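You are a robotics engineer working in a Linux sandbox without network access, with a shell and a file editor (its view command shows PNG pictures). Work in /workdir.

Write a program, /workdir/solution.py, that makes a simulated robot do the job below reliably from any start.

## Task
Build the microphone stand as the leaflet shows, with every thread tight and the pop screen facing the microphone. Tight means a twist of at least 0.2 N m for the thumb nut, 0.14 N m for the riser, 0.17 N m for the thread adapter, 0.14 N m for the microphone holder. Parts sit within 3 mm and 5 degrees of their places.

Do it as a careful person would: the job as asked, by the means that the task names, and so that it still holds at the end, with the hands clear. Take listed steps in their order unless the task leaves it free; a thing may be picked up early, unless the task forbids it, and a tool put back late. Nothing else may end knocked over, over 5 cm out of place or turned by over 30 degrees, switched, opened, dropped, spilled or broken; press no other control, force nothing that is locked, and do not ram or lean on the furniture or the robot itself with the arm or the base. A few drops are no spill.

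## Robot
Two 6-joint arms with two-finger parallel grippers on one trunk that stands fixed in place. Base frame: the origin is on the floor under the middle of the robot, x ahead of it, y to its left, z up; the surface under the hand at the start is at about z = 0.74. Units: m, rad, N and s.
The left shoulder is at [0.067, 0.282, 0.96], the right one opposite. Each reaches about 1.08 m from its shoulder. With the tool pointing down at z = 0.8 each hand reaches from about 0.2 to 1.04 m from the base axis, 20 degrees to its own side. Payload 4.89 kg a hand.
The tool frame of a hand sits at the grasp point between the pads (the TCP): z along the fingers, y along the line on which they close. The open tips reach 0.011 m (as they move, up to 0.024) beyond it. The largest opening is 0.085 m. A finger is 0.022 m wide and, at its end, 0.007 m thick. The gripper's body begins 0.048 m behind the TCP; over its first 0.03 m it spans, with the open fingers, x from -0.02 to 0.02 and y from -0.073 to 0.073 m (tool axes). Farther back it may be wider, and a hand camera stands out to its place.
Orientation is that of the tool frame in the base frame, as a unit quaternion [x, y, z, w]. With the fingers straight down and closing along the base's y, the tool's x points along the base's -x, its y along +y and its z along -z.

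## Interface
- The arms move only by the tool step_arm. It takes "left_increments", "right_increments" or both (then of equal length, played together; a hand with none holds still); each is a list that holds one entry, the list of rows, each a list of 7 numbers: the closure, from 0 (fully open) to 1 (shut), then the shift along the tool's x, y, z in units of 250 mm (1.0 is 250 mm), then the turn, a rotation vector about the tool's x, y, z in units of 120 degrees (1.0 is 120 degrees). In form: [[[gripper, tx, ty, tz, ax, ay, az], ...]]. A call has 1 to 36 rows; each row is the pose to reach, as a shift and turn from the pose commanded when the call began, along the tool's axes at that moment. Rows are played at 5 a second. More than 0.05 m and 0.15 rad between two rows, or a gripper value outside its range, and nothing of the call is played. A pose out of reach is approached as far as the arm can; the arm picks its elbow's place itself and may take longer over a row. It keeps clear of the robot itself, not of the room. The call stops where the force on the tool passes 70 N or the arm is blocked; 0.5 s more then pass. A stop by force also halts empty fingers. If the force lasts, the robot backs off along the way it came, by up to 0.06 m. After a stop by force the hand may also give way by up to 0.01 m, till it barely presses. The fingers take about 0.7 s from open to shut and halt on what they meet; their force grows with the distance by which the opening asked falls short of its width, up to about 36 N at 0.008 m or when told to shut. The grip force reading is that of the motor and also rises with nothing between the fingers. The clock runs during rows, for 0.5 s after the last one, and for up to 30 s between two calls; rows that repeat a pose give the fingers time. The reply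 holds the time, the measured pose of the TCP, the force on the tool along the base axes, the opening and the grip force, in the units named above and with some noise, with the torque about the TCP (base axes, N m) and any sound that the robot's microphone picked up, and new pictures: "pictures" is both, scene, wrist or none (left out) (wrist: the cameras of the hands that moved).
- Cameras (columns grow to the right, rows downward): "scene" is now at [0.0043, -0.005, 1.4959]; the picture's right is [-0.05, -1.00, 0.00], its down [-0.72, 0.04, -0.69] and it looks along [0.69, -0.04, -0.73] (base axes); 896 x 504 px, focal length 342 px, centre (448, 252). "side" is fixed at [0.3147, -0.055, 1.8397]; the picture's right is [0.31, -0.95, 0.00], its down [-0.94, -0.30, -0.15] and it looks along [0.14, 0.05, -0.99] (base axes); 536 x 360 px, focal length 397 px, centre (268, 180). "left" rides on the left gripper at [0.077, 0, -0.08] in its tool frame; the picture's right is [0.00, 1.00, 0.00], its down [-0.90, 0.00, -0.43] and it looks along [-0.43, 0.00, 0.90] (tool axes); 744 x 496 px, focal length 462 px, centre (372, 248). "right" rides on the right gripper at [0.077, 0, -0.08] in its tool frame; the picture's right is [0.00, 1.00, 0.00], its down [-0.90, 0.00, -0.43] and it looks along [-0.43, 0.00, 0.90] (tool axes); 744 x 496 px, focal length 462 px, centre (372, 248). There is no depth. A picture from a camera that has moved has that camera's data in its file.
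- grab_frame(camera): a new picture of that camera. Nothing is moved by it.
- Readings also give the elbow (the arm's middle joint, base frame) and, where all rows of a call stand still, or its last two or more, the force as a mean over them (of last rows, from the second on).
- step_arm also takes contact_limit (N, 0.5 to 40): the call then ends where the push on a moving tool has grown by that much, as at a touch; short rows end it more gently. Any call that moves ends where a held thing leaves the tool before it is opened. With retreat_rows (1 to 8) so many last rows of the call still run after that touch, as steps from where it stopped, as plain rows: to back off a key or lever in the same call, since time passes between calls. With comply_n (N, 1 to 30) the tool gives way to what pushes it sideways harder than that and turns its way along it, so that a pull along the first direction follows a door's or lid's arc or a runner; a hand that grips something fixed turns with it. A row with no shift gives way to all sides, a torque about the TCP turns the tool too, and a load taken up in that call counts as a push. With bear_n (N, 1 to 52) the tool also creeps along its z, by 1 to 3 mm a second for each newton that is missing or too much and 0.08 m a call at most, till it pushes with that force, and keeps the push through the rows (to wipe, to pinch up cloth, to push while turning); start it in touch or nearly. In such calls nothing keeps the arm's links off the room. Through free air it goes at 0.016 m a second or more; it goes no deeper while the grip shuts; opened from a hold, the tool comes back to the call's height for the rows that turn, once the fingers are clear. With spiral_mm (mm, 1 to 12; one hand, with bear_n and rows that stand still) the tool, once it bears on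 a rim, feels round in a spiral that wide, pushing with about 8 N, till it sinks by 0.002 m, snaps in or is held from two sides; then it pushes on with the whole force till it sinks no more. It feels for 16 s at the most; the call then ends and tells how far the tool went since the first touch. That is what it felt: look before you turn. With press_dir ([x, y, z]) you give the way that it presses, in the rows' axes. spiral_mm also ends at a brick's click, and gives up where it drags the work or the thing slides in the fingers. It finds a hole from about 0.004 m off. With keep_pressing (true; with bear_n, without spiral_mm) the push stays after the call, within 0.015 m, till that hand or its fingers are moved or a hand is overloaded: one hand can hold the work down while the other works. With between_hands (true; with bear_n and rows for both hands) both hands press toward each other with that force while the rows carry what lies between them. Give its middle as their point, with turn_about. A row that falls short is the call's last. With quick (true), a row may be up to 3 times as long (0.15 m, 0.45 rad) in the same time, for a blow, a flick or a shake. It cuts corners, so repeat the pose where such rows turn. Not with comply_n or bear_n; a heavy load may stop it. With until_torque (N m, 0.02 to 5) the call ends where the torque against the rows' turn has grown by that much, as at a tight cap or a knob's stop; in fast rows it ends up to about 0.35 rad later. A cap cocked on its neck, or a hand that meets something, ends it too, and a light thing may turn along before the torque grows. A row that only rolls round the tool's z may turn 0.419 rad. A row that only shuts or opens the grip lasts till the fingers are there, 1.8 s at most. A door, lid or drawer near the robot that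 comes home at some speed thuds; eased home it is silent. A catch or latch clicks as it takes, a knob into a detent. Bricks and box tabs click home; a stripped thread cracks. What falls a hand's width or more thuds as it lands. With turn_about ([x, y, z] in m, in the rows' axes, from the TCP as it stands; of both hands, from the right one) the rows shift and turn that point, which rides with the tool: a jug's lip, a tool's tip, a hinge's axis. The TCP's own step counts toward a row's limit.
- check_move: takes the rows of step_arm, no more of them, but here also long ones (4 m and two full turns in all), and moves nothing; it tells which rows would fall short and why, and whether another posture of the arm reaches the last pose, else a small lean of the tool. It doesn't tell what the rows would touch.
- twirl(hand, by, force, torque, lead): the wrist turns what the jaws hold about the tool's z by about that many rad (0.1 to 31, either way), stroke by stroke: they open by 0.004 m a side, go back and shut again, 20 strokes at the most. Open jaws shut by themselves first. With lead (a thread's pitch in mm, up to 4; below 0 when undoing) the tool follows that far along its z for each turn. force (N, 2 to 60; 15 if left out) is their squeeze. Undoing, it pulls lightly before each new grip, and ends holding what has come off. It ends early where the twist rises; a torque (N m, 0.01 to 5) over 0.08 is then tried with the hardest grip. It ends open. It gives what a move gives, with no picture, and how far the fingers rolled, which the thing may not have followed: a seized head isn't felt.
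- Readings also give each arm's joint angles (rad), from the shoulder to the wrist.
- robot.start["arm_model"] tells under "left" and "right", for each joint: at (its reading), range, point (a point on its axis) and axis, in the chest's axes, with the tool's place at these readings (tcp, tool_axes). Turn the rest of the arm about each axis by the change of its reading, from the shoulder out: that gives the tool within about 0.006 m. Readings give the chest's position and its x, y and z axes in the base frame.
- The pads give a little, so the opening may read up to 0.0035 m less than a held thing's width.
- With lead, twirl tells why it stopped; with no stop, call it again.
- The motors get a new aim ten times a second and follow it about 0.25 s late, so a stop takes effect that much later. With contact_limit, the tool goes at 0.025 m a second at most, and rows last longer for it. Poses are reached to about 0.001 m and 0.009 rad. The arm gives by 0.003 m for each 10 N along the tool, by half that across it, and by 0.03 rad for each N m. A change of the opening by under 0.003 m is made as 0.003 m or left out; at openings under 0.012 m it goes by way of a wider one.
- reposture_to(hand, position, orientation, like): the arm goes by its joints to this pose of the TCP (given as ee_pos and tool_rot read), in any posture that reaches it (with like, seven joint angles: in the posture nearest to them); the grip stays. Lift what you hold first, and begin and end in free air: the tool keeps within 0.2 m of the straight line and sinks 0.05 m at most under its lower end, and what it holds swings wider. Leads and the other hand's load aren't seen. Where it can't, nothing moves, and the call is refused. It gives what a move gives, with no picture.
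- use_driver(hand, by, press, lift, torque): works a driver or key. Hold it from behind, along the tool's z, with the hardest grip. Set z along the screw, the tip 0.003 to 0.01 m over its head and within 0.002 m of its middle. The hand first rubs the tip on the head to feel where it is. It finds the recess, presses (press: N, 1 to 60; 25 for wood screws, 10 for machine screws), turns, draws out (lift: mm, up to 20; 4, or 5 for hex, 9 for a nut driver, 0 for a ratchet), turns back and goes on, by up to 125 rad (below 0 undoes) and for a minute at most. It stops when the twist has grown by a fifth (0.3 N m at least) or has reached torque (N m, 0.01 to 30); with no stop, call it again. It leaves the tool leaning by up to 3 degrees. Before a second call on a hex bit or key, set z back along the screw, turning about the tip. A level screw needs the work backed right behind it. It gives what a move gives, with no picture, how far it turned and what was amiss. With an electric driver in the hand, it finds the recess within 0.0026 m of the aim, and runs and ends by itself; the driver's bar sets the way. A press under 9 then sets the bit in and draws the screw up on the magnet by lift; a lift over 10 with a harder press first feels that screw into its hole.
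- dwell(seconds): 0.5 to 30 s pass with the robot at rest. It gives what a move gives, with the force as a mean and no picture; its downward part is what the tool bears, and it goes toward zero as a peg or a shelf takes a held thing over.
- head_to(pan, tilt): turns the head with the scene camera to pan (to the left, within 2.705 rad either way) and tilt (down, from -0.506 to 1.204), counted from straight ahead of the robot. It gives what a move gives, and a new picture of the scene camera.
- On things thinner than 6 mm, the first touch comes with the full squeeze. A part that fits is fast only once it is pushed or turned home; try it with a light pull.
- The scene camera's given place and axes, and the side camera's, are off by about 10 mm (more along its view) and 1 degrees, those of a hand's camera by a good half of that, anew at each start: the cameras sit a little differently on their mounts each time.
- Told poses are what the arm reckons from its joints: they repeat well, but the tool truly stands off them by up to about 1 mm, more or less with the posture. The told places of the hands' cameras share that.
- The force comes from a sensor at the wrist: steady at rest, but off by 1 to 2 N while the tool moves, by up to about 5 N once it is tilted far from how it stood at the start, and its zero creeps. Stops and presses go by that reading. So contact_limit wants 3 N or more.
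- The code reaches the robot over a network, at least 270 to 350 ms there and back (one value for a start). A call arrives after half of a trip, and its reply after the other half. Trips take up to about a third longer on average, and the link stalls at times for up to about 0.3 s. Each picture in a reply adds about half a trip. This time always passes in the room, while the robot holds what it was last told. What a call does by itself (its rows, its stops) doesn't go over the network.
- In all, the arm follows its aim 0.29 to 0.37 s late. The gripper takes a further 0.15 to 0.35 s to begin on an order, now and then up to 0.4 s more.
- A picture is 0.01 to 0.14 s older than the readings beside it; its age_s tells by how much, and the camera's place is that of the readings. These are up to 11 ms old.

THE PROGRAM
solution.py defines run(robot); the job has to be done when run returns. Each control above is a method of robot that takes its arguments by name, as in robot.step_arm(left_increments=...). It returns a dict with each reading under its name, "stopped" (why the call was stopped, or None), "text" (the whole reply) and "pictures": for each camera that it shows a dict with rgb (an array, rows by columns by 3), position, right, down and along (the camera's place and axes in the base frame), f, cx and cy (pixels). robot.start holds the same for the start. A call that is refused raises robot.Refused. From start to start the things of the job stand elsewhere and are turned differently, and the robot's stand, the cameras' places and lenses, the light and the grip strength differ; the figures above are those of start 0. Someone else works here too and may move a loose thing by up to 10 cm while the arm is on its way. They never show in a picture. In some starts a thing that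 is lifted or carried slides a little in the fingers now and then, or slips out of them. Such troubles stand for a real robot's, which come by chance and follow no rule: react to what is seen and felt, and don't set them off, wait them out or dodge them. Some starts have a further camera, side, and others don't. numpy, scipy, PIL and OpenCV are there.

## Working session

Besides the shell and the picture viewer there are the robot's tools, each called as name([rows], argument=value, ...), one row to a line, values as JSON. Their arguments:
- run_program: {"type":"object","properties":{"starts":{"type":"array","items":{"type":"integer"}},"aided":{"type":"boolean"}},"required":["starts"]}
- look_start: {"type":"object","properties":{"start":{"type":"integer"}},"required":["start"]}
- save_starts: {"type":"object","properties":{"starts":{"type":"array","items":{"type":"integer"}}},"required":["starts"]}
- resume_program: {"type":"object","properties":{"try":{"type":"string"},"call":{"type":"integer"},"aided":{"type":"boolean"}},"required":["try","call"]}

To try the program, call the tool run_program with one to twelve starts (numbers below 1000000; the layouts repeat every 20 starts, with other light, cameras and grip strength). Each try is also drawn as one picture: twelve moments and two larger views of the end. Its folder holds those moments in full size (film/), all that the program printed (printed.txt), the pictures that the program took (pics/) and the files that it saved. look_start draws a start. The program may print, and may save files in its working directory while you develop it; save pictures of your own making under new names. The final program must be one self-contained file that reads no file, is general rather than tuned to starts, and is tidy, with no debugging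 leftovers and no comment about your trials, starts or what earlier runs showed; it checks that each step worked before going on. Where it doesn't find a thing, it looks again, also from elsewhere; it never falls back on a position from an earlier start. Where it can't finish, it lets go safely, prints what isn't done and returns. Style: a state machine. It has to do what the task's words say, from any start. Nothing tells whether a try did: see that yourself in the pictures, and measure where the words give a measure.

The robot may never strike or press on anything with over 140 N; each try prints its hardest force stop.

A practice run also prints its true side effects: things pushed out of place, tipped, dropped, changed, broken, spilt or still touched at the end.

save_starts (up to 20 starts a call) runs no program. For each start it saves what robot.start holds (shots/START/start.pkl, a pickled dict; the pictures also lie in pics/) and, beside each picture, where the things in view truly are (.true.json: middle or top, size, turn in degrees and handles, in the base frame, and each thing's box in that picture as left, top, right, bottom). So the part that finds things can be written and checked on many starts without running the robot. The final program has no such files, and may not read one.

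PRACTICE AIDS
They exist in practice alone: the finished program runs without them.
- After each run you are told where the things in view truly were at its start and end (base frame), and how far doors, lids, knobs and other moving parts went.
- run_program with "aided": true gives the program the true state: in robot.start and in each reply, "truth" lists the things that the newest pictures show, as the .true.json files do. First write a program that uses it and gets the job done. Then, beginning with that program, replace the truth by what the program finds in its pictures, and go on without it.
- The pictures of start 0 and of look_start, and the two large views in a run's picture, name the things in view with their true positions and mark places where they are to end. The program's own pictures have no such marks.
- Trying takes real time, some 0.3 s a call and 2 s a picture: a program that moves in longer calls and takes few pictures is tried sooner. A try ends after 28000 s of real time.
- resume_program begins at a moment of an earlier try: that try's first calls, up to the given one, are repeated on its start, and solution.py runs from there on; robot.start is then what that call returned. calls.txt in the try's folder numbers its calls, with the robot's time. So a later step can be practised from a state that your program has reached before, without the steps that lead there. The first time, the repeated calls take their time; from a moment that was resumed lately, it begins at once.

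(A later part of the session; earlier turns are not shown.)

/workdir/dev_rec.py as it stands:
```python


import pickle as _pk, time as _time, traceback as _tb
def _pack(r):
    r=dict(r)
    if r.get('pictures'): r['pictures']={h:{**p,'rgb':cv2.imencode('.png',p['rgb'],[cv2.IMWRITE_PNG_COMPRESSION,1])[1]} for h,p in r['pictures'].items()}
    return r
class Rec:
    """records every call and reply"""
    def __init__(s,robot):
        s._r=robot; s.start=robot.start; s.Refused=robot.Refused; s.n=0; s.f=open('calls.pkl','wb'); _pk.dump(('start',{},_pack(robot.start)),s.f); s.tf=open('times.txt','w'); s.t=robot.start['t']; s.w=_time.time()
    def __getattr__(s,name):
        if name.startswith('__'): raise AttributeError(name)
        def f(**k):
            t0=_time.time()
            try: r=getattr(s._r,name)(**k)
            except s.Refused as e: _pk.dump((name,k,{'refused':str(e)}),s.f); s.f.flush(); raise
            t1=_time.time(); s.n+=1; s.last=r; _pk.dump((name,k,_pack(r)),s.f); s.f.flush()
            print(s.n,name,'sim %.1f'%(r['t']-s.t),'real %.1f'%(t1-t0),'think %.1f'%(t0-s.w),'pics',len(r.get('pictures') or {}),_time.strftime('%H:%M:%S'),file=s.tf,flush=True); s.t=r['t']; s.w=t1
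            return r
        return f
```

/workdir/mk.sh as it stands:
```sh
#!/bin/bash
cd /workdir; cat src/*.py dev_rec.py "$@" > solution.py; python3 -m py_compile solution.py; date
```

```bash
cd /workdir && cat /tmp/bash_jobs.1000/96d954bb2b13/stdout
```

```text
53 119 335 time 13.65320386976566 13.86246799972822
('016_start30', 23) old ['washer:7@0.509,0.255,0.755/81'] new ['washer:S0@0.509,0.255,0.752/63']
('016_start30', 79) old ['washer:6@0.619,0.256,0.755/78', 'washer:S0@0.508,0.255,0.752/67'] new ['washer:18@0.509,0.255,0.755/73', 'washer:S0@0.619,0.256,0.752/69']
('016_start34', 193) old ['nut:5@0.598,0.307,0.752/84'] new ['nut:S180@0.598,0.307,0.757/81']
('016_start34', 209) old ['nut:5@0.599,0.306,0.752/83'] new ['nut:S180@0.599,0.306,0.757/81']
('016_start34', 219) old ['nut:5@0.583,0.234,0.752/87'] new ['nut:S180@0.583,0.234,0.757/83']
('016_start34', 235) old ['nut:5@0.603,0.154,0.751/83'] new ['nut:S180@0.603,0.154,0.757/80']
('016_start34', 251) old ['nut:4@0.602,0.154,0.752/85'] new ['nut:S180@0.602,0.153,0.757/81']
('016_start34', 267) old ['nut:3@0.602,0.153,0.752/83'] new ['nut:S180@0.602,0.153,0.757/81']
('016_start34', 280) old ['nut:5@0.603,0.156,0.752/83'] new ['nut:S180@0.603,0.156,0.757/80']
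('016_start34', 296) old ['nut:3@0.603,0.156,0.752/84'] new ['nut:S180@0.603,0.156,0.757/83']
('016_start34', 312) old ['nut:4@0.605,0.155,0.752/84'] new ['nut:S180@0.604,0.155,0.757/82']
66 119 270 time 12.064953843752543 12.434127847353617
```

```bash
cd /workdir && cat > exp_2.py <<'E'

import os as _os
START=int(_os.getcwd().split('start')[-1])
if START in (20,36,42):
    _hfa=holds_from_above
    def holds_from_above(t): return [] if t.kind=='pop screen' else _hfa(t)
E
./mk.sh dev_log.py dev_mom.py exp_2.py; rm -rf src_v4; cp -r src src_v4; df -h /workdir | tail -1; du -sh runs
```

```text
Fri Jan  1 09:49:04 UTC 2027
/dev/vda        252G  7.0G   75G   9% /
5.3G	runs
```

run_program(starts=[20,23,31,35,36,37,38,39,42,44,46,49])

```text
start 20: the program ran to its end; ended at 1112 s after 296 calls; force stops 0; side effects: none; picture: runs/017_start20/film.png
truly, at the start (base frame, m): stand base middle [0.563, -0.035, 0.771], turned -10.0 degrees; three-armed plate middle [0.712, 0.166, 0.763], turned 179.0 degrees; rubber bush middle [0.581, 0.205, 0.755], turned -2.0 degrees; rubber bush middle [0.592, 0.316, 0.755], turned 163.0 degrees; load washer middle [0.51, 0.255, 0.758], turned -90.0 degrees; rubber bush middle [0.603, 0.136, 0.755], turned 28.0 degrees; rubber bush middle [0.561, 0.164, 0.755], turned -166.0 degrees; load washer middle [0.565, 0.255, 0.758], turned -90.0 degrees; rubber bush middle [0.666, 0.244, 0.755], turned 80.0 degrees; rubber bush middle [0.526, 0.371, 0.75], turned -173.0 degrees; load washer middle [0.62, 0.255, 0.758], turned -90.0 degrees; blue collar middle [0.518, -0.279, 0.758], turned -90.0 degrees; grey microphone middle [0.502, -0.379, 0.798], turned 1.0 degrees; blue windscreen middle [0.721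, -0.333, 0.771], turned -173.0 degrees; pop screen middle [0.698, -0.25, 0.865], turned -90.0 degrees; thumb nut middle [0.675, 0.316, 0.756], turned -91.0 degrees
truly, at the end (base frame, m): stand base middle [0.563, -0.035, 0.771], turned -10.0 degrees; three-armed plate middle [0.551, -0.04, 0.786], turned 110.0 degrees; rubber bush middle [0.512, -0.054, 0.766], turned 4.0 degrees; rubber bush middle [0.571, 0.018, 0.784], turned 4.0 degrees; load washer middle [0.51, 0.255, 0.758], turned -90.0 degrees; rubber bush middle [0.604, -0.069, 0.766], turned 168.0 degrees; rubber bush middle [0.572, 0.018, 0.766], turned 153.0 degrees; load washer middle [0.565, 0.255, 0.758], turned -90.0 degrees; rubber bush middle [0.604, -0.069, 0.784], turned -122.0 degrees; rubber bush middle [0.709, 0.17, 0.755], turned 36.0 degrees; load washer middle [0.62, 0.255, 0.758], turned -90.0 degrees; blue collar middle [0.518, -0.279, 0.758], turned -90.0 degrees; grey microphone middle [0.502, -0.379, 0.798], turned 1.0 degrees; blue windscreen middle [0.721, -0.333, 0.771], turned -173.0 degrees; pop screen middle [0.698, -0.25, 0.865], turned -90.0 degrees; thumb nut middle [0.675, 0.316, 0.756], turned -91.0 degrees
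pick: the bush isn't where it was seen
pick: the bush has slipped out of the fingers
not mounted: bush, washer, washer, washer, nut, nut, nut, riser, collar, adapter, holder, microphone, windscreen, pop screen

start 23: the program ran to its end; ended at 2021 s after 363 calls; force stops 0; side effects: none; picture: runs/017_start23/film.png
truly, at the start (base frame, m): stand base middle [0.59, 0.056, 0.771], turned 83.0 degrees; three-armed plate middle [0.636, 0.241, 0.763], turned 66.0 degrees; rubber bush middle [0.46, 0.235, 0.755], turned -90.0 degrees; rubber bush middle [0.46, 0.29, 0.755], turned -90.0 degrees; load washer middle [0.46, 0.355, 0.758], turned -90.0 degrees; rubber bush middle [0.515, 0.235, 0.755], turned -90.0 degrees; rubber bush middle [0.521, 0.309, 0.755], turned 18.0 degrees; load washer middle [0.515, 0.355, 0.758], turned -90.0 degrees; rubber bush middle [0.643, 0.453, 0.755], turned -93.0 degrees; rubber bush middle [0.454, 0.487, 0.746], turned -91.0 degrees; load washer middle [0.57, 0.355, 0.758], turned -90.0 degrees; blue collar middle [0.47, -0.18, 0.758], turned -90.0 degrees; grey microphone middle [0.479, -0.271, 0.798], turned -98.0 degrees; blue windscreen middle [0.569, -0.28, 0.771], turned 88.0 degrees; pop screen middle [0.65, -0.15, 0.865], turned -90.0 degrees; thumb nut middle [0.526, 0.407, 0.756], turned -54.0 degrees
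truly, at the end (base frame, m): stand base middle [0.59, 0.056, 0.771], turned 83.0 degrees; three-armed plate middle [0.577, 0.058, 0.786], turned 83.0 degrees; rubber bush middle [0.622, 0.099, 0.766], turned 157.0 degrees; rubber bush middle [0.536, 0.063, 0.766], turned -97.0 degrees; load washer middle [0.536, 0.063, 0.792], turned -125.0 degrees; rubber bush middle [0.61, 0.007, 0.766], turned 24.0 degrees; rubber bush middle [0.622, 0.099, 0.784], turned -168.0 degrees; load washer middle [0.611, 0.007, 0.792], turned 26.0 degrees; rubber bush middle [0.61, 0.007, 0.784], turned 20.0 degrees; rubber bush middle [0.536, 0.063, 0.784], turned -158.0 degrees; load washer middle [0.622, 0.1, 0.792], turned 141.0 degrees; blue collar middle [0.59, 0.056, 0.832], turned -72.0 degrees; grey microphone middle [0.59, 0.056, 0.917], turned -76.0 degrees; blue windscreen middle [0.59, 0.056, 0.959], turned 126.0 degrees; pop screen middle [0.649, 0.049, 0.876], turned -97.0 degrees; thumb nut middle [0.536, 0.063, 0.801], turned -52.0 degrees
mount: the pop screen didn't go onto its place
the stand is built

start 31: the program ran to its end; ended at 1977 s after 354 calls; force stops 0; side effects: none; picture: runs/017_start31/film.png
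truly, at the start (base frame, m): stand base middle [0.695, -0.012, 0.771], turned -7.0 degrees; three-armed plate middle [0.803, 0.274, 0.763], turned 93.0 degrees; rubber bush middle [0.56, 0.135, 0.755], turned -90.0 degrees; rubber bush middle [0.702, 0.137, 0.755], turned -79.0 degrees; load washer middle [0.56, 0.255, 0.758], turned -90.0 degrees; rubber bush middle [0.641, 0.324, 0.755], turned 141.0 degrees; rubber bush middle [0.687, 0.204, 0.755], turned -176.0 degrees; load washer middle [0.615, 0.255, 0.758], turned -90.0 degrees; rubber bush middle [0.572, 0.386, 0.746], turned -44.0 degrees; rubber bush middle [0.654, 0.146, 0.755], turned -85.0 degrees; load washer middle [0.67, 0.255, 0.758], turned -90.0 degrees; blue collar middle [0.577, -0.276, 0.758], turned -92.0 degrees; grey microphone middle [0.748, -0.326, 0.798], turned -85.0 degrees; blue windscreen middle [0.686, -0.402, 0.768], turned 68.0 degrees; pop screen middle [0.758, -0.252, 0.865], turned -92.0 degrees; thumb nut middle [0.56, 0.32, 0.756], turned -90.0 degrees
truly, at the end (base frame, m): stand base middle [0.695, -0.012, 0.771], turned -7.0 degrees; three-armed plate middle [0.682, -0.017, 0.786], turned 113.0 degrees; rubber bush middle [0.645, -0.033, 0.766], turned -54.0 degrees; rubber bush middle [0.738, -0.044, 0.766], turned 62.0 degrees; load washer middle [0.645, -0.033, 0.792], turned -105.0 degrees; rubber bush middle [0.702, 0.042, 0.766], turned 45.0 degrees; rubber bush middle [0.645, -0.033, 0.784], turned -155.0 degrees; load washer middle [0.738, -0.045, 0.792], turned 14.0 degrees; rubber bush middle [0.701, 0.042, 0.784], turned 150.0 degrees; rubber bush middle [0.738, -0.044, 0.784], turned 87.0 degrees; load washer middle [0.701, 0.041, 0.792], turned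 170.0 degrees; blue collar middle [0.695, -0.012, 0.832], turned -71.0 degrees; grey microphone middle [0.694, -0.012, 0.917], turned -62.0 degrees; blue windscreen middle [0.694, -0.012, 0.959], turned -178.0 degrees; pop screen middle [0.687, -0.072, 0.876], turned -7.0 degrees; thumb nut middle [0.738, -0.045, 0.801], turned 21.0 degrees
mount: the nut has slipped out of the fingers
the stand is built

start 35: the program ran to its end; ended at 1934 s after 327 calls; force stops 0; side effects: none; picture: runs/017_start35/film.png
truly, at the start (base frame, m): stand base middle [0.574, 0.056, 0.771], turned 129.0 degrees; three-armed plate middle [0.68, 0.37, 0.763], turned 19.0 degrees; rubber bush middle [0.543, 0.241, 0.755], turned -99.0 degrees; rubber bush middle [0.57, 0.392, 0.755], turned 156.0 degrees; load washer middle [0.462, 0.35, 0.758], turned -91.0 degrees; rubber bush middle [0.534, 0.479, 0.746], turned -9.0 degrees; rubber bush middle [0.502, 0.298, 0.755], turned -70.0 degrees; load washer middle [0.517, 0.35, 0.758], turned -91.0 degrees; rubber bush middle [0.596, 0.483, 0.746], turned -26.0 degrees; rubber bush middle [0.455, 0.26, 0.755], turned -19.0 degrees; load washer middle [0.572, 0.349, 0.758], turned -91.0 degrees; blue collar middle [0.47, -0.18, 0.758], turned -90.0 degrees; grey microphone middle [0.662, -0.225, 0.798], turned -172.0 degrees; blue windscreen middle [0.541, -0.303, 0.768], turned 77.0 degrees; pop screen middle [0.65, -0.15, 0.865], turned -90.0 degrees; thumb nut middle [0.463, 0.415, 0.756], turned -91.0 degrees
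truly, at the end (base frame, m): stand base middle [0.574, 0.055, 0.771], turned 129.0 degrees; three-armed plate middle [0.572, 0.069, 0.786], turned 9.0 degrees; rubber bush middle [0.566, 0.109, 0.766], turned -165.0 degrees; rubber bush middle [0.566, 0.109, 0.784], turned 15.0 degrees; load washer middle [0.532, 0.021, 0.792], turned -98.0 degrees; rubber bush middle [0.532, 0.022, 0.784], turned -43.0 degrees; rubber bush middle [0.624, 0.036, 0.766], turned 138.0 degrees; load washer middle [0.624, 0.036, 0.792], turned 32.0 degrees; rubber bush middle [0.532, 0.021, 0.766], turned -47.0 degrees; rubber bush middle [0.624, 0.036, 0.784], turned -114.0 degrees; load washer middle [0.566, 0.109, 0.792], turned -174.0 degrees; blue collar middle [0.574, 0.055, 0.833], turned -75.0 degrees; grey microphone middle [0.574, 0.055, 0.917], turned -146.0 degrees; blue windscreen middle [0.573, 0.055, 0.959], turned -169.0 degrees; pop screen middle [0.621, 0.093, 0.876], turned -51.0 degrees; thumb nut middle [0.532, 0.021, 0.801], turned -95.0 degrees
the stand is built

start 36: the program ran to its end; ended at 1849 s after 322 calls; force stops 0; side effects: none; picture: runs/017_start36/film.png
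truly, at the start (base frame, m): stand base middle [0.549, 0.097, 0.771], turned 3.0 degrees; three-armed plate middle [0.695, 0.328, 0.77], turned -89.0 degrees; rubber bush middle [0.507, 0.23, 0.755], turned -89.0 degrees; rubber bush middle [0.507, 0.285, 0.755], turned -89.0 degrees; load washer middle [0.506, 0.35, 0.758], turned -89.0 degrees; rubber bush middle [0.605, 0.313, 0.755], turned -12.0 degrees; rubber bush middle [0.562, 0.39, 0.755], turned -49.0 degrees; load washer middle [0.561, 0.351, 0.758], turned -89.0 degrees; rubber bush middle [0.617, 0.232, 0.755], turned -89.0 degrees; rubber bush middle [0.552, 0.3, 0.755], turned 56.0 degrees; load washer middle [0.616, 0.352, 0.758], turned -89.0 degrees; blue collar middle [0.527, -0.172, 0.758], turned -89.0 degrees; grey microphone middle [0.642, -0.181, 0.798], turned -48.0 degrees; blue windscreen middle [0.671, -0.29, 0.769], turned -88.0 degrees; pop screen middle [0.706, -0.141, 0.865], turned -89.0 degrees; thumb nut middle [0.516, 0.469, 0.747], turned -118.0 degrees
truly, at the end (base frame, m): stand base middle [0.549, 0.097, 0.771], turned 3.0 degrees; three-armed plate middle [0.561, 0.091, 0.786], turned -117.0 degrees; rubber bush middle [0.546, 0.15, 0.766], turned -153.0 degrees; rubber bush middle [0.596, 0.072, 0.766], turned 59.0 degrees; load washer middle [0.504, 0.067, 0.792], turned -117.0 degrees; rubber bush middle [0.504, 0.067, 0.784], turned 81.0 degrees; rubber bush middle [0.597, 0.073, 0.784], turned 31.0 degrees; load washer middle [0.597, 0.073, 0.792], turned 32.0 degrees; rubber bush middle [0.504, 0.067, 0.766], turned -55.0 degrees; rubber bush middle [0.546, 0.15, 0.784], turned 30.0 degrees; load washer middle [0.546, 0.15, 0.792], turned -178.0 degrees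; blue collar middle [0.549, 0.097, 0.833], turned -75.0 degrees; grey microphone middle [0.549, 0.096, 0.917], turned -28.0 degrees; blue windscreen middle [0.548, 0.096, 0.959], turned 27.0 degrees; pop screen middle [0.552, 0.037, 0.876], turned 3.0 degrees; thumb nut middle [0.503, 0.067, 0.801], turned 169.0 degrees
mount: the bush has slipped out of the fingers
the stand is built

start 37: the program ran to its end; ended at 1797 s after 303 calls; force stops 0; side effects: none; picture: runs/017_start37/film.png
truly, at the start (base frame, m): stand base middle [0.434, -0.02, 0.771], turned 18.0 degrees; three-armed plate middle [0.617, 0.128, 0.763], turned -10.0 degrees; rubber bush middle [0.416, 0.156, 0.755], turned -10.0 degrees; rubber bush middle [0.577, 0.283, 0.755], turned 136.0 degrees; load washer middle [0.41, 0.255, 0.758], turned -90.0 degrees; rubber bush middle [0.441, 0.39, 0.746], turned -159.0 degrees; rubber bush middle [0.465, 0.19, 0.755], turned -90.0 degrees; load washer middle [0.465, 0.255, 0.758], turned -90.0 degrees; rubber bush middle [0.427, 0.196, 0.755], turned -117.0 degrees; rubber bush middle [0.505, 0.176, 0.755], turned -34.0 degrees; load washer middle [0.52, 0.255, 0.758], turned -90.0 degrees; blue collar middle [0.426, -0.292, 0.758], turned -84.0 degrees; grey microphone middle [0.519, -0.355, 0.798], turned -160.0 degrees; blue windscreen middle [0.452, -0.393, 0.771], turned -64.0 degrees; pop screen middle [0.601, -0.242, 0.865], turned -84.0 degrees; thumb nut middle [0.499, 0.131, 0.756], turned -166.0 degrees
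truly, at the end (base frame, m): stand base middle [0.434, -0.02, 0.771], turned 18.0 degrees; three-armed plate middle [0.429, -0.007, 0.786], turned 18.0 degrees; rubber bush middle [0.487, -0.031, 0.784], turned 160.0 degrees; rubber bush middle [0.397, -0.06, 0.766], turned 153.0 degrees; load washer middle [0.397, -0.059, 0.792], turned -38.0 degrees; rubber bush middle [0.397, -0.06, 0.784], turned -169.0 degrees; rubber bush middle [0.487, -0.032, 0.766], turned 93.0 degrees; load washer middle [0.417, 0.032, 0.792], turned -144.0 degrees; rubber bush middle [0.417, 0.031, 0.766], turned 142.0 degrees; rubber bush middle [0.417, 0.031, 0.784], turned -149.0 degrees; load washer middle [0.487, -0.031, 0.792], turned 111.0 degrees; blue collar middle [0.433, -0.02, 0.832], turned -55.0 degrees; grey microphone middle [0.434, -0.02, 0.917], turned -113.0 degrees; blue windscreen middle [0.433, -0.02, 0.959], turned -16.0 degrees; pop screen middle [0.452, -0.077, 0.876], turned 17.0 degrees; thumb nut middle [0.397, -0.06, 0.801], turned -134.0 degrees
pick: the fingers didn't close on the bush
pick: the bush isn't where it was seen
the stand is built

start 38: the program ran to its end; ended at 2076 s after 379 calls; force stops 0; side effects: none; picture: runs/017_start38/film.png
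truly, at the start (base frame, m): stand base middle [0.535, -0.031, 0.771], turned -23.0 degrees; three-armed plate middle [0.647, 0.233, 0.77], turned -86.0 degrees; rubber bush middle [0.502, 0.351, 0.755], turned -87.0 degrees; rubber bush middle [0.462, 0.178, 0.755], turned -86.0 degrees; load washer middle [0.457, 0.243, 0.758], turned -86.0 degrees; rubber bush middle [0.483, 0.143, 0.755], turned 171.0 degrees; rubber bush middle [0.533, 0.172, 0.755], turned 42.0 degrees; load washer middle [0.512, 0.247, 0.758], turned -86.0 degrees; rubber bush middle [0.613, 0.137, 0.755], turned -25.0 degrees; rubber bush middle [0.5, 0.285, 0.755], turned -172.0 degrees; load washer middle [0.567, 0.251, 0.758], turned -86.0 degrees; blue collar middle [0.47, -0.28, 0.758], turned -90.0 degrees; grey microphone middle [0.563, -0.323, 0.798], turned -6.0 degrees; blue windscreen middle [0.65, -0.38, 0.771], turned -108.0 degrees; pop screen middle [0.65, -0.25, 0.865], turned -90.0 degrees; thumb nut middle [0.459, 0.347, 0.756], turned 108.0 degrees
truly, at the end (base frame, m): stand base middle [0.535, -0.031, 0.771], turned -23.0 degrees; three-armed plate middle [0.544, -0.042, 0.786], turned -143.0 degrees; rubber bush middle [0.481, -0.038, 0.784], turned 108.0 degrees; rubber bush middle [0.557, 0.018, 0.766], turned 178.0 degrees; load washer middle [0.482, -0.038, 0.792], turned -64.0 degrees; rubber bush middle [0.568, -0.074, 0.784], turned -91.0 degrees; rubber bush middle [0.568, -0.074, 0.766], turned -176.0 degrees; load washer middle [0.568, -0.074, 0.792], turned 56.0 degrees; rubber bush middle [0.481, -0.037, 0.766], turned 10.0 degrees; rubber bush middle [0.556, 0.018, 0.784], turned 136.0 degrees; load washer middle [0.556, 0.018, 0.792], turned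 -151.0 degrees; blue collar middle [0.536, -0.031, 0.832], turned -93.0 degrees; grey microphone middle [0.536, -0.031, 0.917], turned 30.0 degrees; blue windscreen middle [0.536, -0.031, 0.959], turned -76.0 degrees; pop screen middle [0.512, -0.086, 0.876], turned -23.0 degrees; thumb nut middle [0.568, -0.074, 0.801], turned -172.0 degrees
mount: the bush has slipped out of the fingers
mount: the bush has slipped out of the fingers
mount: the pop screen didn't go onto its place
the stand is built

start 39: the program ran to its end; ended at 1595 s after 259 calls; force stops 0; side effects: none; picture: runs/017_start39/film.png
truly, at the start (base frame, m): stand base middle [0.491, -0.031, 0.771], turned -129.0 degrees; three-armed plate middle [0.649, 0.23, 0.77], turned -90.0 degrees; rubber bush middle [0.46, 0.135, 0.755], turned -90.0 degrees; rubber bush middle [0.452, 0.202, 0.755], turned 29.0 degrees; load washer middle [0.46, 0.255, 0.758], turned -90.0 degrees; rubber bush middle [0.627, 0.143, 0.755], turned 124.0 degrees; rubber bush middle [0.618, 0.324, 0.755], turned 131.0 degrees; load washer middle [0.515, 0.255, 0.758], turned -90.0 degrees; rubber bush middle [0.557, 0.182, 0.755], turned 39.0 degrees; rubber bush middle [0.587, 0.388, 0.746], turned -163.0 degrees; load washer middle [0.57, 0.255, 0.758], turned -90.0 degrees; blue collar middle [0.464, -0.307, 0.758], turned -81.0 degrees; grey microphone middle [0.627, -0.377, 0.798], turned 7.0 degrees; blue windscreen middle [0.549, -0.365, 0.771], turned -81.0 degrees; pop screen middle [0.637, -0.25, 0.865], turned -81.0 degrees; thumb nut middle [0.512, 0.164, 0.756], turned 153.0 degrees
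truly, at the end (base frame, m): stand base middle [0.49, -0.03, 0.771], turned -129.0 degrees; three-armed plate middle [0.501, -0.039, 0.786], turned -129.0 degrees; rubber bush middle [0.44, -0.05, 0.766], turned -55.0 degrees; rubber bush middle [0.532, -0.064, 0.784], turned -117.0 degrees; load washer middle [0.499, 0.023, 0.792], turned 173.0 degrees; rubber bush middle [0.532, -0.065, 0.766], turned -81.0 degrees; rubber bush middle [0.44, -0.05, 0.784], turned 153.0 degrees; load washer middle [0.533, -0.065, 0.792], turned 8.0 degrees; rubber bush middle [0.499, 0.023, 0.766], turned -78.0 degrees; rubber bush middle [0.498, 0.023, 0.784], turned 39.0 degrees; load washer middle [0.441, -0.05, 0.792], turned -82.0 degrees; blue collar middle [0.464, -0.307, 0.758], turned -81.0 degrees; grey microphone middle [0.648, -0.496, 0.789], turned -8.0 degrees; blue windscreen middle [0.527, -0.504, 0.762], turned -96.0 degrees; pop screen middle [0.637, -0.25, 0.865], turned -81.0 degrees; thumb nut middle [0.498, 0.023, 0.801], turned 175.0 degrees
choose: there is no clear way to grip a riser
choose: there is no clear way to grip a riser
choose: there is no clear way to grip a riser
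choose: there is no clear way to grip a riser
choose: there is no clear way to grip a riser
choose: there is no clear way to grip a riser
choose: there is no clear way to grip a riser
choose: there is no clear way to grip a riser
choose: there is no clear way to grip a riser
choose: there is no clear way to grip a riser
choose: there is no clear way to grip a riser
choose: there is no clear way to grip a riser
not mounted: riser, collar, adapter, holder, microphone, windscreen, pop screen

start 42: the program ran to its end; ended at 2014 s after 358 calls; force stops 0; side effects: none; picture: runs/017_start42/film.png
truly, at the start (base frame, m): stand base middle [0.635, -0.029, 0.771], turned 97.0 degrees; three-armed plate middle [0.714, 0.206, 0.768], turned -79.0 degrees; rubber bush middle [0.51, 0.135, 0.755], turned -90.0 degrees; rubber bush middle [0.506, 0.368, 0.751], turned 99.0 degrees; load washer middle [0.51, 0.255, 0.758], turned -90.0 degrees; rubber bush middle [0.55, 0.158, 0.755], turned -34.0 degrees; rubber bush middle [0.609, 0.297, 0.755], turned 153.0 degrees; load washer middle [0.565, 0.255, 0.758], turned -90.0 degrees; rubber bush middle [0.62, 0.135, 0.755], turned -90.0 degrees; rubber bush middle [0.554, 0.329, 0.755], turned -56.0 degrees; load washer middle [0.62, 0.255, 0.758], turned -90.0 degrees; blue collar middle [0.527, -0.293, 0.758], turned -88.0 degrees; grey microphone middle [0.602, -0.291, 0.798], turned -88.0 degrees; blue windscreen middle [0.577, -0.375, 0.771], turned -55.0 degrees; pop screen middle [0.706, -0.257, 0.865], turned -88.0 degrees; thumb nut middle [0.58, 0.39, 0.747], turned -36.0 degrees
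truly, at the end (base frame, m): stand base middle [0.635, -0.028, 0.771], turned 97.0 degrees; three-armed plate middle [0.643, -0.039, 0.786], turned -143.0 degrees; rubber bush middle [0.656, 0.021, 0.766], turned -175.0 degrees; rubber bush middle [0.667, -0.072, 0.784], turned -115.0 degrees; load washer middle [0.656, 0.021, 0.792], turned 154.0 degrees; rubber bush middle [0.581, -0.035, 0.766], turned -12.0 degrees; rubber bush middle [0.656, 0.021, 0.784], turned -20.0 degrees; load washer middle [0.581, -0.035, 0.792], turned -100.0 degrees; rubber bush middle [0.667, -0.072, 0.766], turned 40.0 degrees; rubber bush middle [0.581, -0.035, 0.784], turned -20.0 degrees; load washer middle [0.666, -0.072, 0.792], turned 5.0 degrees; blue collar middle [0.635, -0.029, 0.833], turned -72.0 degrees; grey microphone middle [0.634, -0.028, 0.917], turned -66.0 degrees; blue windscreen middle [0.634, -0.029, 0.959], turned -18.0 degrees; pop screen middle [0.694, -0.021, 0.876], turned -83.0 degrees; thumb nut middle [0.656, 0.021, 0.801], turned -144.0 degrees
set_down: the bush has slipped out of the fingers
the stand is built

start 44: the program ran to its end; ended at 1780 s after 299 calls; force stops 0; side effects: none; picture: runs/017_start44/film.png
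truly, at the start (base frame, m): stand base middle [0.645, -0.023, 0.771], turned 105.0 degrees; three-armed plate middle [0.811, 0.2, 0.763], turned -79.0 degrees; rubber bush middle [0.639, 0.339, 0.755], turned -100.0 degrees; rubber bush middle [0.659, 0.388, 0.746], turned 73.0 degrees; load washer middle [0.61, 0.255, 0.758], turned -90.0 degrees; rubber bush middle [0.704, 0.304, 0.755], turned -55.0 degrees; rubber bush middle [0.649, 0.175, 0.755], turned -126.0 degrees; load washer middle [0.665, 0.255, 0.758], turned -90.0 degrees; rubber bush middle [0.72, 0.135, 0.755], turned -90.0 degrees; rubber bush middle [0.72, 0.19, 0.755], turned -90.0 degrees; load washer middle [0.72, 0.255, 0.758], turned -90.0 degrees; blue collar middle [0.628, -0.287, 0.758], turned -92.0 degrees; grey microphone middle [0.597, -0.369, 0.798], turned -122.0 degrees; blue windscreen middle [0.662, -0.362, 0.771], turned 91.0 degrees; pop screen middle [0.809, -0.263, 0.865], turned -92.0 degrees; thumb nut middle [0.6, 0.203, 0.756], turned -99.0 degrees
truly, at the end (base frame, m): stand base middle [0.645, -0.023, 0.771], turned 105.0 degrees; three-armed plate middle [0.654, -0.033, 0.786], turned -135.0 degrees; rubber bush middle [0.593, -0.036, 0.784], turned -174.0 degrees; rubber bush middle [0.682, -0.062, 0.784], turned 130.0 degrees; load washer middle [0.592, -0.037, 0.792], turned -90.0 degrees; rubber bush middle [0.683, -0.062, 0.766], turned 51.0 degrees; rubber bush middle [0.66, 0.029, 0.784], turned 114.0 degrees; load washer middle [0.659, 0.029, 0.792], turned 180.0 degrees; rubber bush middle [0.592, -0.037, 0.766], turned -74.0 degrees; rubber bush middle [0.659, 0.029, 0.766], turned -180.0 degrees; load washer middle [0.683, -0.062, 0.792], turned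 16.0 degrees; blue collar middle [0.644, -0.023, 0.832], turned -58.0 degrees; grey microphone middle [0.644, -0.024, 0.917], turned -93.0 degrees; blue windscreen middle [0.644, -0.023, 0.959], turned 121.0 degrees; pop screen middle [0.703, -0.008, 0.876], turned -76.0 degrees; thumb nut middle [0.593, -0.037, 0.801], turned -86.0 degrees
the stand is built

start 46: the program ran to its end; ended at 1916 s after 321 calls; force stops 0; side effects: none; picture: runs/017_start46/film.png
truly, at the start (base frame, m): stand base middle [0.657, -0.033, 0.771], turned -101.0 degrees; three-armed plate middle [0.798, 0.23, 0.77], turned -90.0 degrees; rubber bush middle [0.734, 0.144, 0.755], turned -19.0 degrees; rubber bush middle [0.61, 0.19, 0.755], turned -90.0 degrees; load washer middle [0.61, 0.255, 0.758], turned -90.0 degrees; rubber bush middle [0.665, 0.135, 0.755], turned -90.0 degrees; rubber bush middle [0.762, 0.33, 0.755], turned 21.0 degrees; load washer middle [0.665, 0.255, 0.758], turned -90.0 degrees; rubber bush middle [0.676, 0.18, 0.755], turned 58.0 degrees; rubber bush middle [0.72, 0.19, 0.755], turned -90.0 degrees; load washer middle [0.72, 0.255, 0.758], turned -90.0 degrees; blue collar middle [0.618, -0.301, 0.758], turned -87.0 degrees; grey microphone middle [0.668, -0.384, 0.798], turned 144.0 degrees; blue windscreen middle [0.778, -0.368, 0.771], turned 144.0 degrees; pop screen middle [0.796, -0.261, 0.865], turned -87.0 degrees; thumb nut middle [0.642, 0.382, 0.747], turned -84.0 degrees
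truly, at the end (base frame, m): stand base middle [0.657, -0.033, 0.771], turned -101.0 degrees; three-armed plate middle [0.67, -0.036, 0.786], turned -101.0 degrees; rubber bush middle [0.639, 0.019, 0.766], turned -103.0 degrees; rubber bush middle [0.621, -0.074, 0.784], turned -71.0 degrees; load washer middle [0.639, 0.018, 0.792], turned -175.0 degrees; rubber bush middle [0.621, -0.074, 0.766], turned -71.0 degrees; rubber bush middle [0.639, 0.018, 0.784], turned -51.0 degrees; load washer middle [0.621, -0.074, 0.792], turned -74.0 degrees; rubber bush middle [0.71, -0.043, 0.784], turned -142.0 degrees; rubber bush middle [0.71, -0.044, 0.766], turned 108.0 degrees; load washer middle [0.709, -0.044, 0.792], turned 76.0 degrees; blue collar middle [0.657, -0.032, 0.832], turned -73.0 degrees; grey microphone middle [0.657, -0.034, 0.917], turned 177.0 degrees; blue windscreen middle [0.657, -0.034, 0.959], turned 178.0 degrees; pop screen middle [0.597, -0.021, 0.876], turned -100.0 degrees; thumb nut middle [0.639, 0.018, 0.801], turned -179.0 degrees
pick: the bush isn't where it was seen
the stand is built

start 49: the program ran to its end; ended at 1806 s after 297 calls; force stops 0; side effects: none; picture: runs/017_start49/film.png
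truly, at the start (base frame, m): stand base middle [0.721, -0.032, 0.771], turned 17.0 degrees; three-armed plate middle [0.899, 0.23, 0.77], turned -90.0 degrees; rubber bush middle [0.874, 0.386, 0.746], turned -170.0 degrees; rubber bush middle [0.75, 0.152, 0.755], turned -25.0 degrees; load washer middle [0.71, 0.255, 0.758], turned -90.0 degrees; rubber bush middle [0.877, 0.324, 0.755], turned 89.0 degrees; rubber bush middle [0.753, 0.202, 0.755], turned -56.0 degrees; load washer middle [0.765, 0.255, 0.758], turned -90.0 degrees; rubber bush middle [0.863, 0.134, 0.755], turned 126.0 degrees; rubber bush middle [0.815, 0.211, 0.755], turned 88.0 degrees; load washer middle [0.82, 0.255, 0.758], turned -90.0 degrees; blue collar middle [0.72, -0.28, 0.758], turned -90.0 degrees; grey microphone middle [0.795, -0.28, 0.798], turned -90.0 degrees; blue windscreen middle [0.912, -0.349, 0.771], turned -81.0 degrees; pop screen middle [0.9, -0.25, 0.865], turned -90.0 degrees; thumb nut middle [0.8, 0.383, 0.747], turned 144.0 degrees
truly, at the end (base frame, m): stand base middle [0.72, -0.032, 0.771], turned 17.0 degrees; three-armed plate middle [0.734, -0.035, 0.786], turned -103.0 degrees; rubber bush middle [0.683, -0.071, 0.784], turned 155.0 degrees; rubber bush middle [0.683, -0.071, 0.766], turned 39.0 degrees; load washer middle [0.705, 0.02, 0.792], turned -149.0 degrees; rubber bush middle [0.773, -0.044, 0.766], turned -107.0 degrees; rubber bush middle [0.705, 0.021, 0.784], turned -85.0 degrees; load washer middle [0.683, -0.071, 0.792], turned -71.0 degrees; rubber bush middle [0.773, -0.044, 0.784], turned -39.0 degrees; rubber bush middle [0.705, 0.021, 0.766], turned 73.0 degrees; load washer middle [0.773, -0.044, 0.792], turned 74.0 degrees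; blue collar middle [0.72, -0.031, 0.833], turned -80.0 degrees; grey microphone middle [0.721, -0.032, 0.917], turned -73.0 degrees; blue windscreen middle [0.721, -0.032, 0.959], turned -49.0 degrees; pop screen middle [0.738, -0.089, 0.876], turned -162.0 degrees; thumb nut middle [0.705, 0.02, 0.801], turned 45.0 degrees
the stand is built
```

```bash
cd /workdir; L=runs/017_start20/log.txt; n=$(grep -n "7:\|6:bush" $L | head -1 | cut -d: -f1); tail -n +$((n-3)) $L | cut -c1-230 | head -130
```

```text
#92 t397 VERIFY l 5:bush 
   base True  [0.  0.  0.2] -0.06 m 0.91
   seated [-0.3 -0.  -0.8] m 0.81 tone 0.85 col [0.5 0.7]
#93 t399 PICK l 6:bush 
   plan bus:89@0.527,0.372/85 cost 5.2 lean 11 roll 1.5 open 36 tip 14.9 -> 0.67,0.24 tilt 90
   loose True [ 0.  -0.8  0.3] 0.56 m 0.84 of 0.85 tone 0.95
   feel False [ 0.4  0.  -0.2] [ 0.8  0.6 -0.9] gap 20
#99 t420 SET_DOWN l 6:bush 
   load [-0.1  0.2  0. ] tilt [ 0.  -0.   0.1] m 0.8  at [-13.8   0.2  15.4] 
   feel False [-0.1 -0.4  0.2] [-1.2  0.1  0.4] gap 20
   feel False [-0.1 -0.5  1. ] [-0.7  0.2  3.2] gap 20
#105 t440 SEARCH l 6:bush 
   base True  [-0.1  0.2 -0. ] 0.15 m 0.91
   survey 0.67,0.23 3 new  | gone  | missing {}
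#110 t458 PICK l 6:bush try 2
   plan bus:90@0.667,0.232/90 cost 2.3 lean 30 roll -1.6 open 36 tip 10.6 -> 0.71,0.17 tilt 0
   loose True [-0.  -1.3 -0.9] 0.53 m 0.88 of 0.9 tone 0.98
   note #116 stopped in row 6 (left hand): the held thing left the tool; the commanded pose is now the measured one
!! #116 TROUBLE in pick: the bush has slipped out of the fingers
#116 t482 RECOVER l 6:bush try 3
#118 t488 SEARCH l 6:bush try 3
   base True  [ 0.  -0.1  0.2] -0.16 m 0.91
   survey 0.67,0.23 3 new bus:90@0.666,0.229/85 | gone bus:90@0.666,0.230/90 | missing {}
#123 t504 PICK l 6:bush try 4
   plan bus:90@0.666,0.229/85 cost 4.6 lean 10 roll -1.3 open 36 tip 11.8 -> 0.69,0.23 tilt 90
   loose True [-0.2 -0.  -0. ] 0.64 m 0.85 of 0.85 tone 1.0
   feel False [-0.   0.6 -0.8] [-0.7  0.3  0. ] gap 20
#129 t529 SET_DOWN l 6:bush try 4
   load [-0.   0.2  0.1] tilt [ 0.   0.  -0.1] m 0.78  at [-10.1   0.2  15.8] 
   feel False [ 0.1  0.4 -0.2] [-1.   1.   0.8] gap 20
   feel True [0.2 0.1 1.4] [-1.5  0.1  1. ] gap 20
#134 t543 SEARCH l 6:bush try 4
   base True  [-0.1 -0.1 -0.2] 0.14 m 0.92
   survey 0.69,0.23 3 new  | gone  | missing {}
#139 t561 PICK l 6:bush try 5
   plan bus:90@0.686,0.229/90 cost 2.2 lean 30 roll 2.3 open 36 tip 1.5 -> 0.71,0.17 tilt 180
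   loose True [ 0.1 -0.1 -0.8] 0.55 m 0.88 of 0.9 tone 0.9
   grip 18.5 20.8 6.4 [0.2 0.5 0.6] [-2.6  0.9  1.5]
   feel False [0.4 0.2 0.9] [-2.4  0.5  0.6] gap 21
#145 t591 SET_DOWN l 6:bush try 5
   load [-0.4 -0.1  0.2] tilt [0.  0.  0.3] m 0.7  at [-2.1 -0.1 19.6] 
   feel False [-0.4  0.2  0.1] [-4.3 -0.2  0.2] gap 21
   feel True [-0.4  0.3  2.1] [-4.7 -0.3  1.4] gap 21
#151 t611 SEARCH l 6:bush try 5
   base True  [-0.2  0.   0.1] 0.02 m 0.9
   survey 0.71,0.17 3 new  | gone  | missing {}
#156 t629 PICK l 6:bush try 6
   plan bus:S180@0.706,0.169/90 cost 0.5 lean 0 roll 0.5 open 31 tip 11.6 -> 0.71,0.17 tilt 180
   loose True [-0.  0. -0.] 0.0 m 0.84 of 0.9 tone 0.96
   feel False [-0.2 -0.2  0.2] [-0.7  0.6 -0.9] gap 20
#162 t648 SET_DOWN l 6:bush try 6
   load [-0.3 -0.   0.2] tilt [ 0.  0. -0.] m 0.66  at [-0.2 -0.  13.5] 
   feel False [ 0.4  0.6 -0.9] [-0.2  0.6  0.1] gap 20
   feel True [0.4 0.5 2.5] [-0.5  0.2  0.3] gap 20
#167 t662 SEARCH l 6:bush try 6
   base True  [-0.1  0.2 -0.2] 0.05 m 0.9
   survey 0.71,0.17 3 new  | gone  | missing {}
#172 t682 PICK l 6:bush try 7
   plan bus:S180@0.706,0.169/90 cost 0.5 lean 0 roll -0.8 open 31 tip 11.6 -> 0.71,0.17 tilt 180
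   loose True [-0.5 -0.3 -0. ] 0.0 m 0.85 of 0.9 tone 0.98
   feel False [-0.1 -0.1  0. ] [-0.4  0.5 -0.6] gap 20
#178 t705 SET_DOWN l 6:bush try 7
   load [0.  0.1 0.2] tilt [ 0.  0. -0.] m 0.53  at [-0.1  0.1 12.7] 
   feel False [ 0.   0.  -0.1] [ 0.4  1.  -0.4] gap 20
   feel True [ 0.3 -0.4  3.1] [-0.3  0.5  0.5] gap 20
#183 t719 SEARCH l 6:bush try 7
   base True  [ 0.2 -0.1  0.2] -0.06 m 0.9
   survey 0.71,0.17 3 new  | gone  | missing {}
#188 t738 PICK l 6:bush try 8
   plan bus:S180@0.706,0.169/90 cost 0.5 lean 0 roll -0.9 open 31 tip 11.6 -> 0.71,0.17 tilt 180
   loose True [ 0.1 -0.4 -0. ] 0.0 m 0.87 of 0.9 tone 0.99
   feel False [-0.2  0.3  0.4] [ 0.   0.3 -0.5] gap 20
#194 t760 SET_DOWN l 6:bush try 8
   load [-0.2 -0.2  0.2] tilt [ 0.  0. -0.] m 0.59  at [ 0.4 -0.2 13.4] 
   feel False [ 0.2 -0.1  0. ] [-0.2  0.9  0.4] gap 20
   feel True [ 0.3 -0.1  3.3] [-0.1  0.8  0.4] gap 20
#199 t775 SEARCH l 6:bush try 8
   base True  [-0.2 -0.  -0.2] 0.09 m 0.91
   survey 0.71,0.17 3 new  | gone  | missing {}
#204 t795 PICK l 6:bush try 9
   plan bus:S180@0.707,0.169/90 cost 0.5 lean 0 roll -0.1 open 31 tip 11.0 -> 0.71,0.17 tilt 180
   loose True [-0.1  0.1 -0. ] 0.0 m 0.81 of 0.9 tone 0.96
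   feel False [ 0.2 -0.2 -0.1] [ 0.4  0.4 -0.2] gap 20
#210 t817 SET_DOWN l 6:bush try 9
   load [-0.3  0.1  0.2] tilt [-0.  0.  0.] m 0.63  at [ 0.2  0.1 13.9] 
   feel False [0.5 0.3 0.3] [0.2 0.5 0.6] gap 20
   feel True [0.6 0.3 2.6] [-0.6  0.   0.3] gap 20
#215 t831 SEARCH l 6:bush try 9
   base True  [0.2 0.  0.2] -0.04 m 0.9
   survey 0.71,0.17 3 new  | gone  | missing {}
#220 t850 PICK l 6:bush try 10
   plan bus:S180@0.707,0.169/90 cost 0.5 lean 0 roll 0.7 open 31 tip 11.6 -> 0.71,0.17 tilt 180
   loose True [-0.1 -0.  -0. ] 0.0 m 0.86 of 0.9 tone 0.96
   feel False [0.5 0.3 0.3] [ 0.2  0.1 -0.2] gap 20
#226 t869 SET_DOWN l 6:bush try 10
   load [-0.3  0.1  0.2] tilt [-0.  0.  0.] m 0.64  at [-0.3  0.1 12.8] 
   feel False [0.  0.2 0.5] [-0.6 -0.1  0.5] gap 20
   feel True [-0.1 -0.2  3. ] [-0.8 -0.4 -0.1] gap 20
#231 t884 SEARCH l 6:bush try 10
   base True  [-0.1  0.2 -0.3] -0.05 m 0.9
   survey 0.71,0.17 3 new  | gone  | missing {}
#236 t904 PICK l 6:bush try 11
   plan bus:S180@0.707,0.169/90 cost 0.5 lean 0 roll 0.6 open 31 tip 11.6 -> 0.71,0.17 tilt 180
   loose True [ 0.4  0.2 -0. ] 0.0 m 0.84 of 0.9 tone 0.99
   feel False [ 0.1 -0.2 -0.8] [-0.4  0.4 -0.2] gap 20
#242 t925 SET_DOWN l 6:bush try 11
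   load [-0.2 -0.1  0.2] tilt [ 0.  0. -0.] m 0.59  at [ 0.  -0.1 13. ] 
   feel False [ 0.   0.2 -0.4] [-0.6 -0.1  0.5] gap 20
   feel True [-0.1  0.2  2.6] [-1.1  0.1  1. ] gap 20
#247 t940 SEARCH l 6:bush try 11
   base True  [ 0.1 -0.1  0.3] -0.05 m 0.91
   survey 0.71,0.17 3 new  | gone  | missing {}
#252 t959 PICK l 6:bush try 12
   plan bus:S180@0.707,0.169/90 cost 0.4 lean 0 roll -0.1 open 31 tip 11.6 -> 0.71,0.17 tilt 180
   loose True [-0.2 -0.  -0. ] 0.0 m 0.81 of 0.9 tone 0.96
   feel False [ 0.1 -0.4  0. ] [-0.6  0.3 -0.5] gap 20
#258 t979 SET_DOWN l 6:bush try 12
   load [-0.  -0.   0.2] tilt [ 0.  0. -0.] m 0.61  at [ 0.2 -0.  13.1] 
   feel False [ 0.5  0.3 -0.1] [-0.6  0.5  0.5] gap 20
   feel True [0.7 0.3 2.6] [-0.3 -0.1  0.9] gap 20
#263 t992 SEARCH l 6:bush try 12
   base True  [-0.1  0.  -0.1] 0.07 m 0.9
   survey 0.71,0.17 3 new  | gone  | missing {}
#268 t1012 PICK l 6:bush try 13
   plan bus:S180@0.708,0.169/90 cost 0.4 lean 0 roll -0.1 open 31 tip 11.6 -> 0.71,0.17 tilt 180
   loose True [ 0.1 -0.  -0. ] 0.0 m 0.81 of 0.9 tone 0.94
   feel False [-0.2  0.2 -0.9] [-0.5  0.9 -0.5] gap 20
#274 t1035 SET_DOWN l 6:bush try 13
   load [ 0.2 -0.1  0.2] tilt [-0.  0.  0.] m 0.59  at [ 0.  -0.1 12.8] 
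   feel False [ 0.3 -0.1 -0.3] [-0.7  0.4  0. ] gap 20
```

```bash
cd /workdir && L=runs/017_start39/log.txt; grep -n "survey" $L | head -3 | cut -c1-400; n=$(grep -n "13:riser" $L | head -1 | cut -d: -f1); tail -n +$((n-3)) $L | cut -c1-230 | head -60
```

```text
6:   survey 0.56,-0.29 3 new ris:90@0.601,-0.267/77 col:S0@0.465,-0.307/78 ada:S0@0.487,-0.388/78 hol:S0@0.451,-0.215/80 mic:S0@0.628,-0.376/83 win:S0@0.550,-0.365/88 pop:0@0.638,-0.249/78 | gone  | missing {'bush': 6, 'plate': 1, 'washer': 3, 'nut': 3}
9:   survey 0.56,0.23 3 new bus:S0@0.587,0.387/86 bus:S0@0.618,0.323/86 bus:S0@0.452,0.201/86 bus:S0@0.460,0.134/85 bus:S0@0.627,0.142/83 bus:S0@0.557,0.181/83 pla:S0@0.635,0.229/83 was:S0@0.515,0.254/76 was:S0@0.460,0.253/75 was:S0@0.570,0.254/74 nut:S0@0.542,0.357/85 nut:S0@0.482,0.296/85 nut:S0@0.512,0.163/82 | gone  | missing {}
202:   survey 0.65,-0.50 3 new ris:92@0.602,-0.267/71 win:S0@0.549,-0.364/95 | gone ris:90@0.601,-0.267/77 win:S0@0.550,-0.365/88 | missing {}
#175 t1144 VERIFY l 12:nut 
   base True  [-0.2 -0.  -0.1] 0.16 m 0.91
   seated [-0.   0.1  0.3] m 0.85 tone 0.83 col [-0.5  0.1]
#177 t1160 PICK r 13:riser 
   plan mic:S0@0.628,-0.376/83 cost 0.0 lean 0 roll 0.0 open 43 tip 66.0 -> 0.65,-0.50 tilt 0
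   loose True [-0.3  0.1  0. ] 0.0 m 0.7 of 0.83 tone 0.85
   grip 26.0 33.7 38.6 [-0.1 -0.   0.4] [-0.4  0.5 -0.1]
   feel False [-0.3 -0.1 -0.1] [-0.4 -0.4 -2.3] gap 34
#183 t1180 SET_DOWN r 13:riser 
   load [ 0.2  0.  -0. ] tilt [-0. -0. -0.] m 0.82  at [-0.1  0.  89.7] 
   feel False [-0.1  0.5  0.2] [-0.6  0.1 -2. ] gap 34
   feel True [0.4 0.1 3.3] [-0.2  0.5  0. ] gap 34
#188 t1196 SEARCH r 13:riser 
   survey 0.65,-0.50 3 new ris:92@0.602,-0.267/71 win:S0@0.549,-0.364/95 | gone ris:90@0.601,-0.267/77 win:S0@0.550,-0.365/88 | missing {}
#193 t1215 PICK r 13:riser try 2
   plan win:S0@0.549,-0.364/95 cost 0.0 lean 0 roll 0.0 open 59 tip 12.0 -> 0.53,-0.50 tilt 0
   loose True [1.  0.5 0. ] 0.0 m 0.86 of 0.95 tone 0.96
   grip 45.0 49.6 18.7 [-1.  -0.3 -0. ] [-0.5  0.1 -0.5]
   feel False [-0.3 -0.2  0.6] [-0.1 -0.3 -0.6] gap 50
#199 t1249 SET_DOWN r 13:riser try 2
   load [-0.2 -0.1  0.3] tilt [ 0.  0. -0.] m 0.75  at [-1.  -0.1 33.5] 
   feel False [-0.5 -0.   0.5] [-0.8  0.3 -0.5] gap 50
   feel True [-0.3 -0.   2.7] [-1.1  0.4  0.1] gap 50
#204 t1264 SEARCH r 13:riser try 2
   survey 0.53,-0.50 3 new  | gone  | missing {}
!! #209 TROUBLE in choose: there is no clear way to grip a riser
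#209 t1285 RECOVER r 13:riser try 3
#210 t1294 SEARCH r 13:riser try 3
   base True  [ 0.3  1.2 -0.7] 0.04 m 0.83
   survey 0.60,-0.27 3 new  | gone  | missing {}
!! #213 TROUBLE in choose: there is no clear way to grip a riser
#213 t1309 RECOVER r 13:riser try 4
#214 t1319 SEARCH r 13:riser try 4
   base True  [-0.1 -0.2  0.1] 0.05 m 0.86
   survey 0.60,-0.27 3 new  | gone  | missing {}
!! #218 TROUBLE in choose: there is no clear way to grip a riser
#218 t1339 RECOVER r 13:riser try 5
#219 t1349 SEARCH r 13:riser try 5
   base True  [0.2 0.1 0.3] 0.08 m 0.8
   survey 0.60,-0.27 3 new  | gone  | missing {}
!! #222 TROUBLE in choose: there is no clear way to grip a riser
#222 t1365 RECOVER r 13:riser try 6
#223 t1375 SEARCH r 13:riser try 6
   base True  [-0.2  0.2 -0.5] -0.05 m 0.86
   survey 0.60,-0.27 3 new  | gone  | missing {}
!! #227 TROUBLE in choose: there is no clear way to grip a riser
#227 t1394 RECOVER r 13:riser try 7
#228 t1404 SEARCH r 13:riser try 7
   base True  [-0.  -0.2  0.1] 0.04 m 0.83
   survey 0.60,-0.27 3 new  | gone  | missing {}
!! #231 TROUBLE in choose: there is no clear way to grip a riser
#231 t1420 RECOVER r 13:riser try 8
#232 t1430 SEARCH r 13:riser try 8
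   base True  [-0.  -0.   0.3] 0.08 m 0.86
   survey 0.60,-0.27 3 new  | gone  | missing {}
!! #236 TROUBLE in choose: there is no clear way to grip a riser
#236 t1449 RECOVER r 13:riser try 9
#237 t1459 SEARCH r 13:riser try 9
   base True  [ 0.1  0.1 -0.4] -0.08 m 0.83
   survey 0.60,-0.27 3 new  | gone  | missing {}
```

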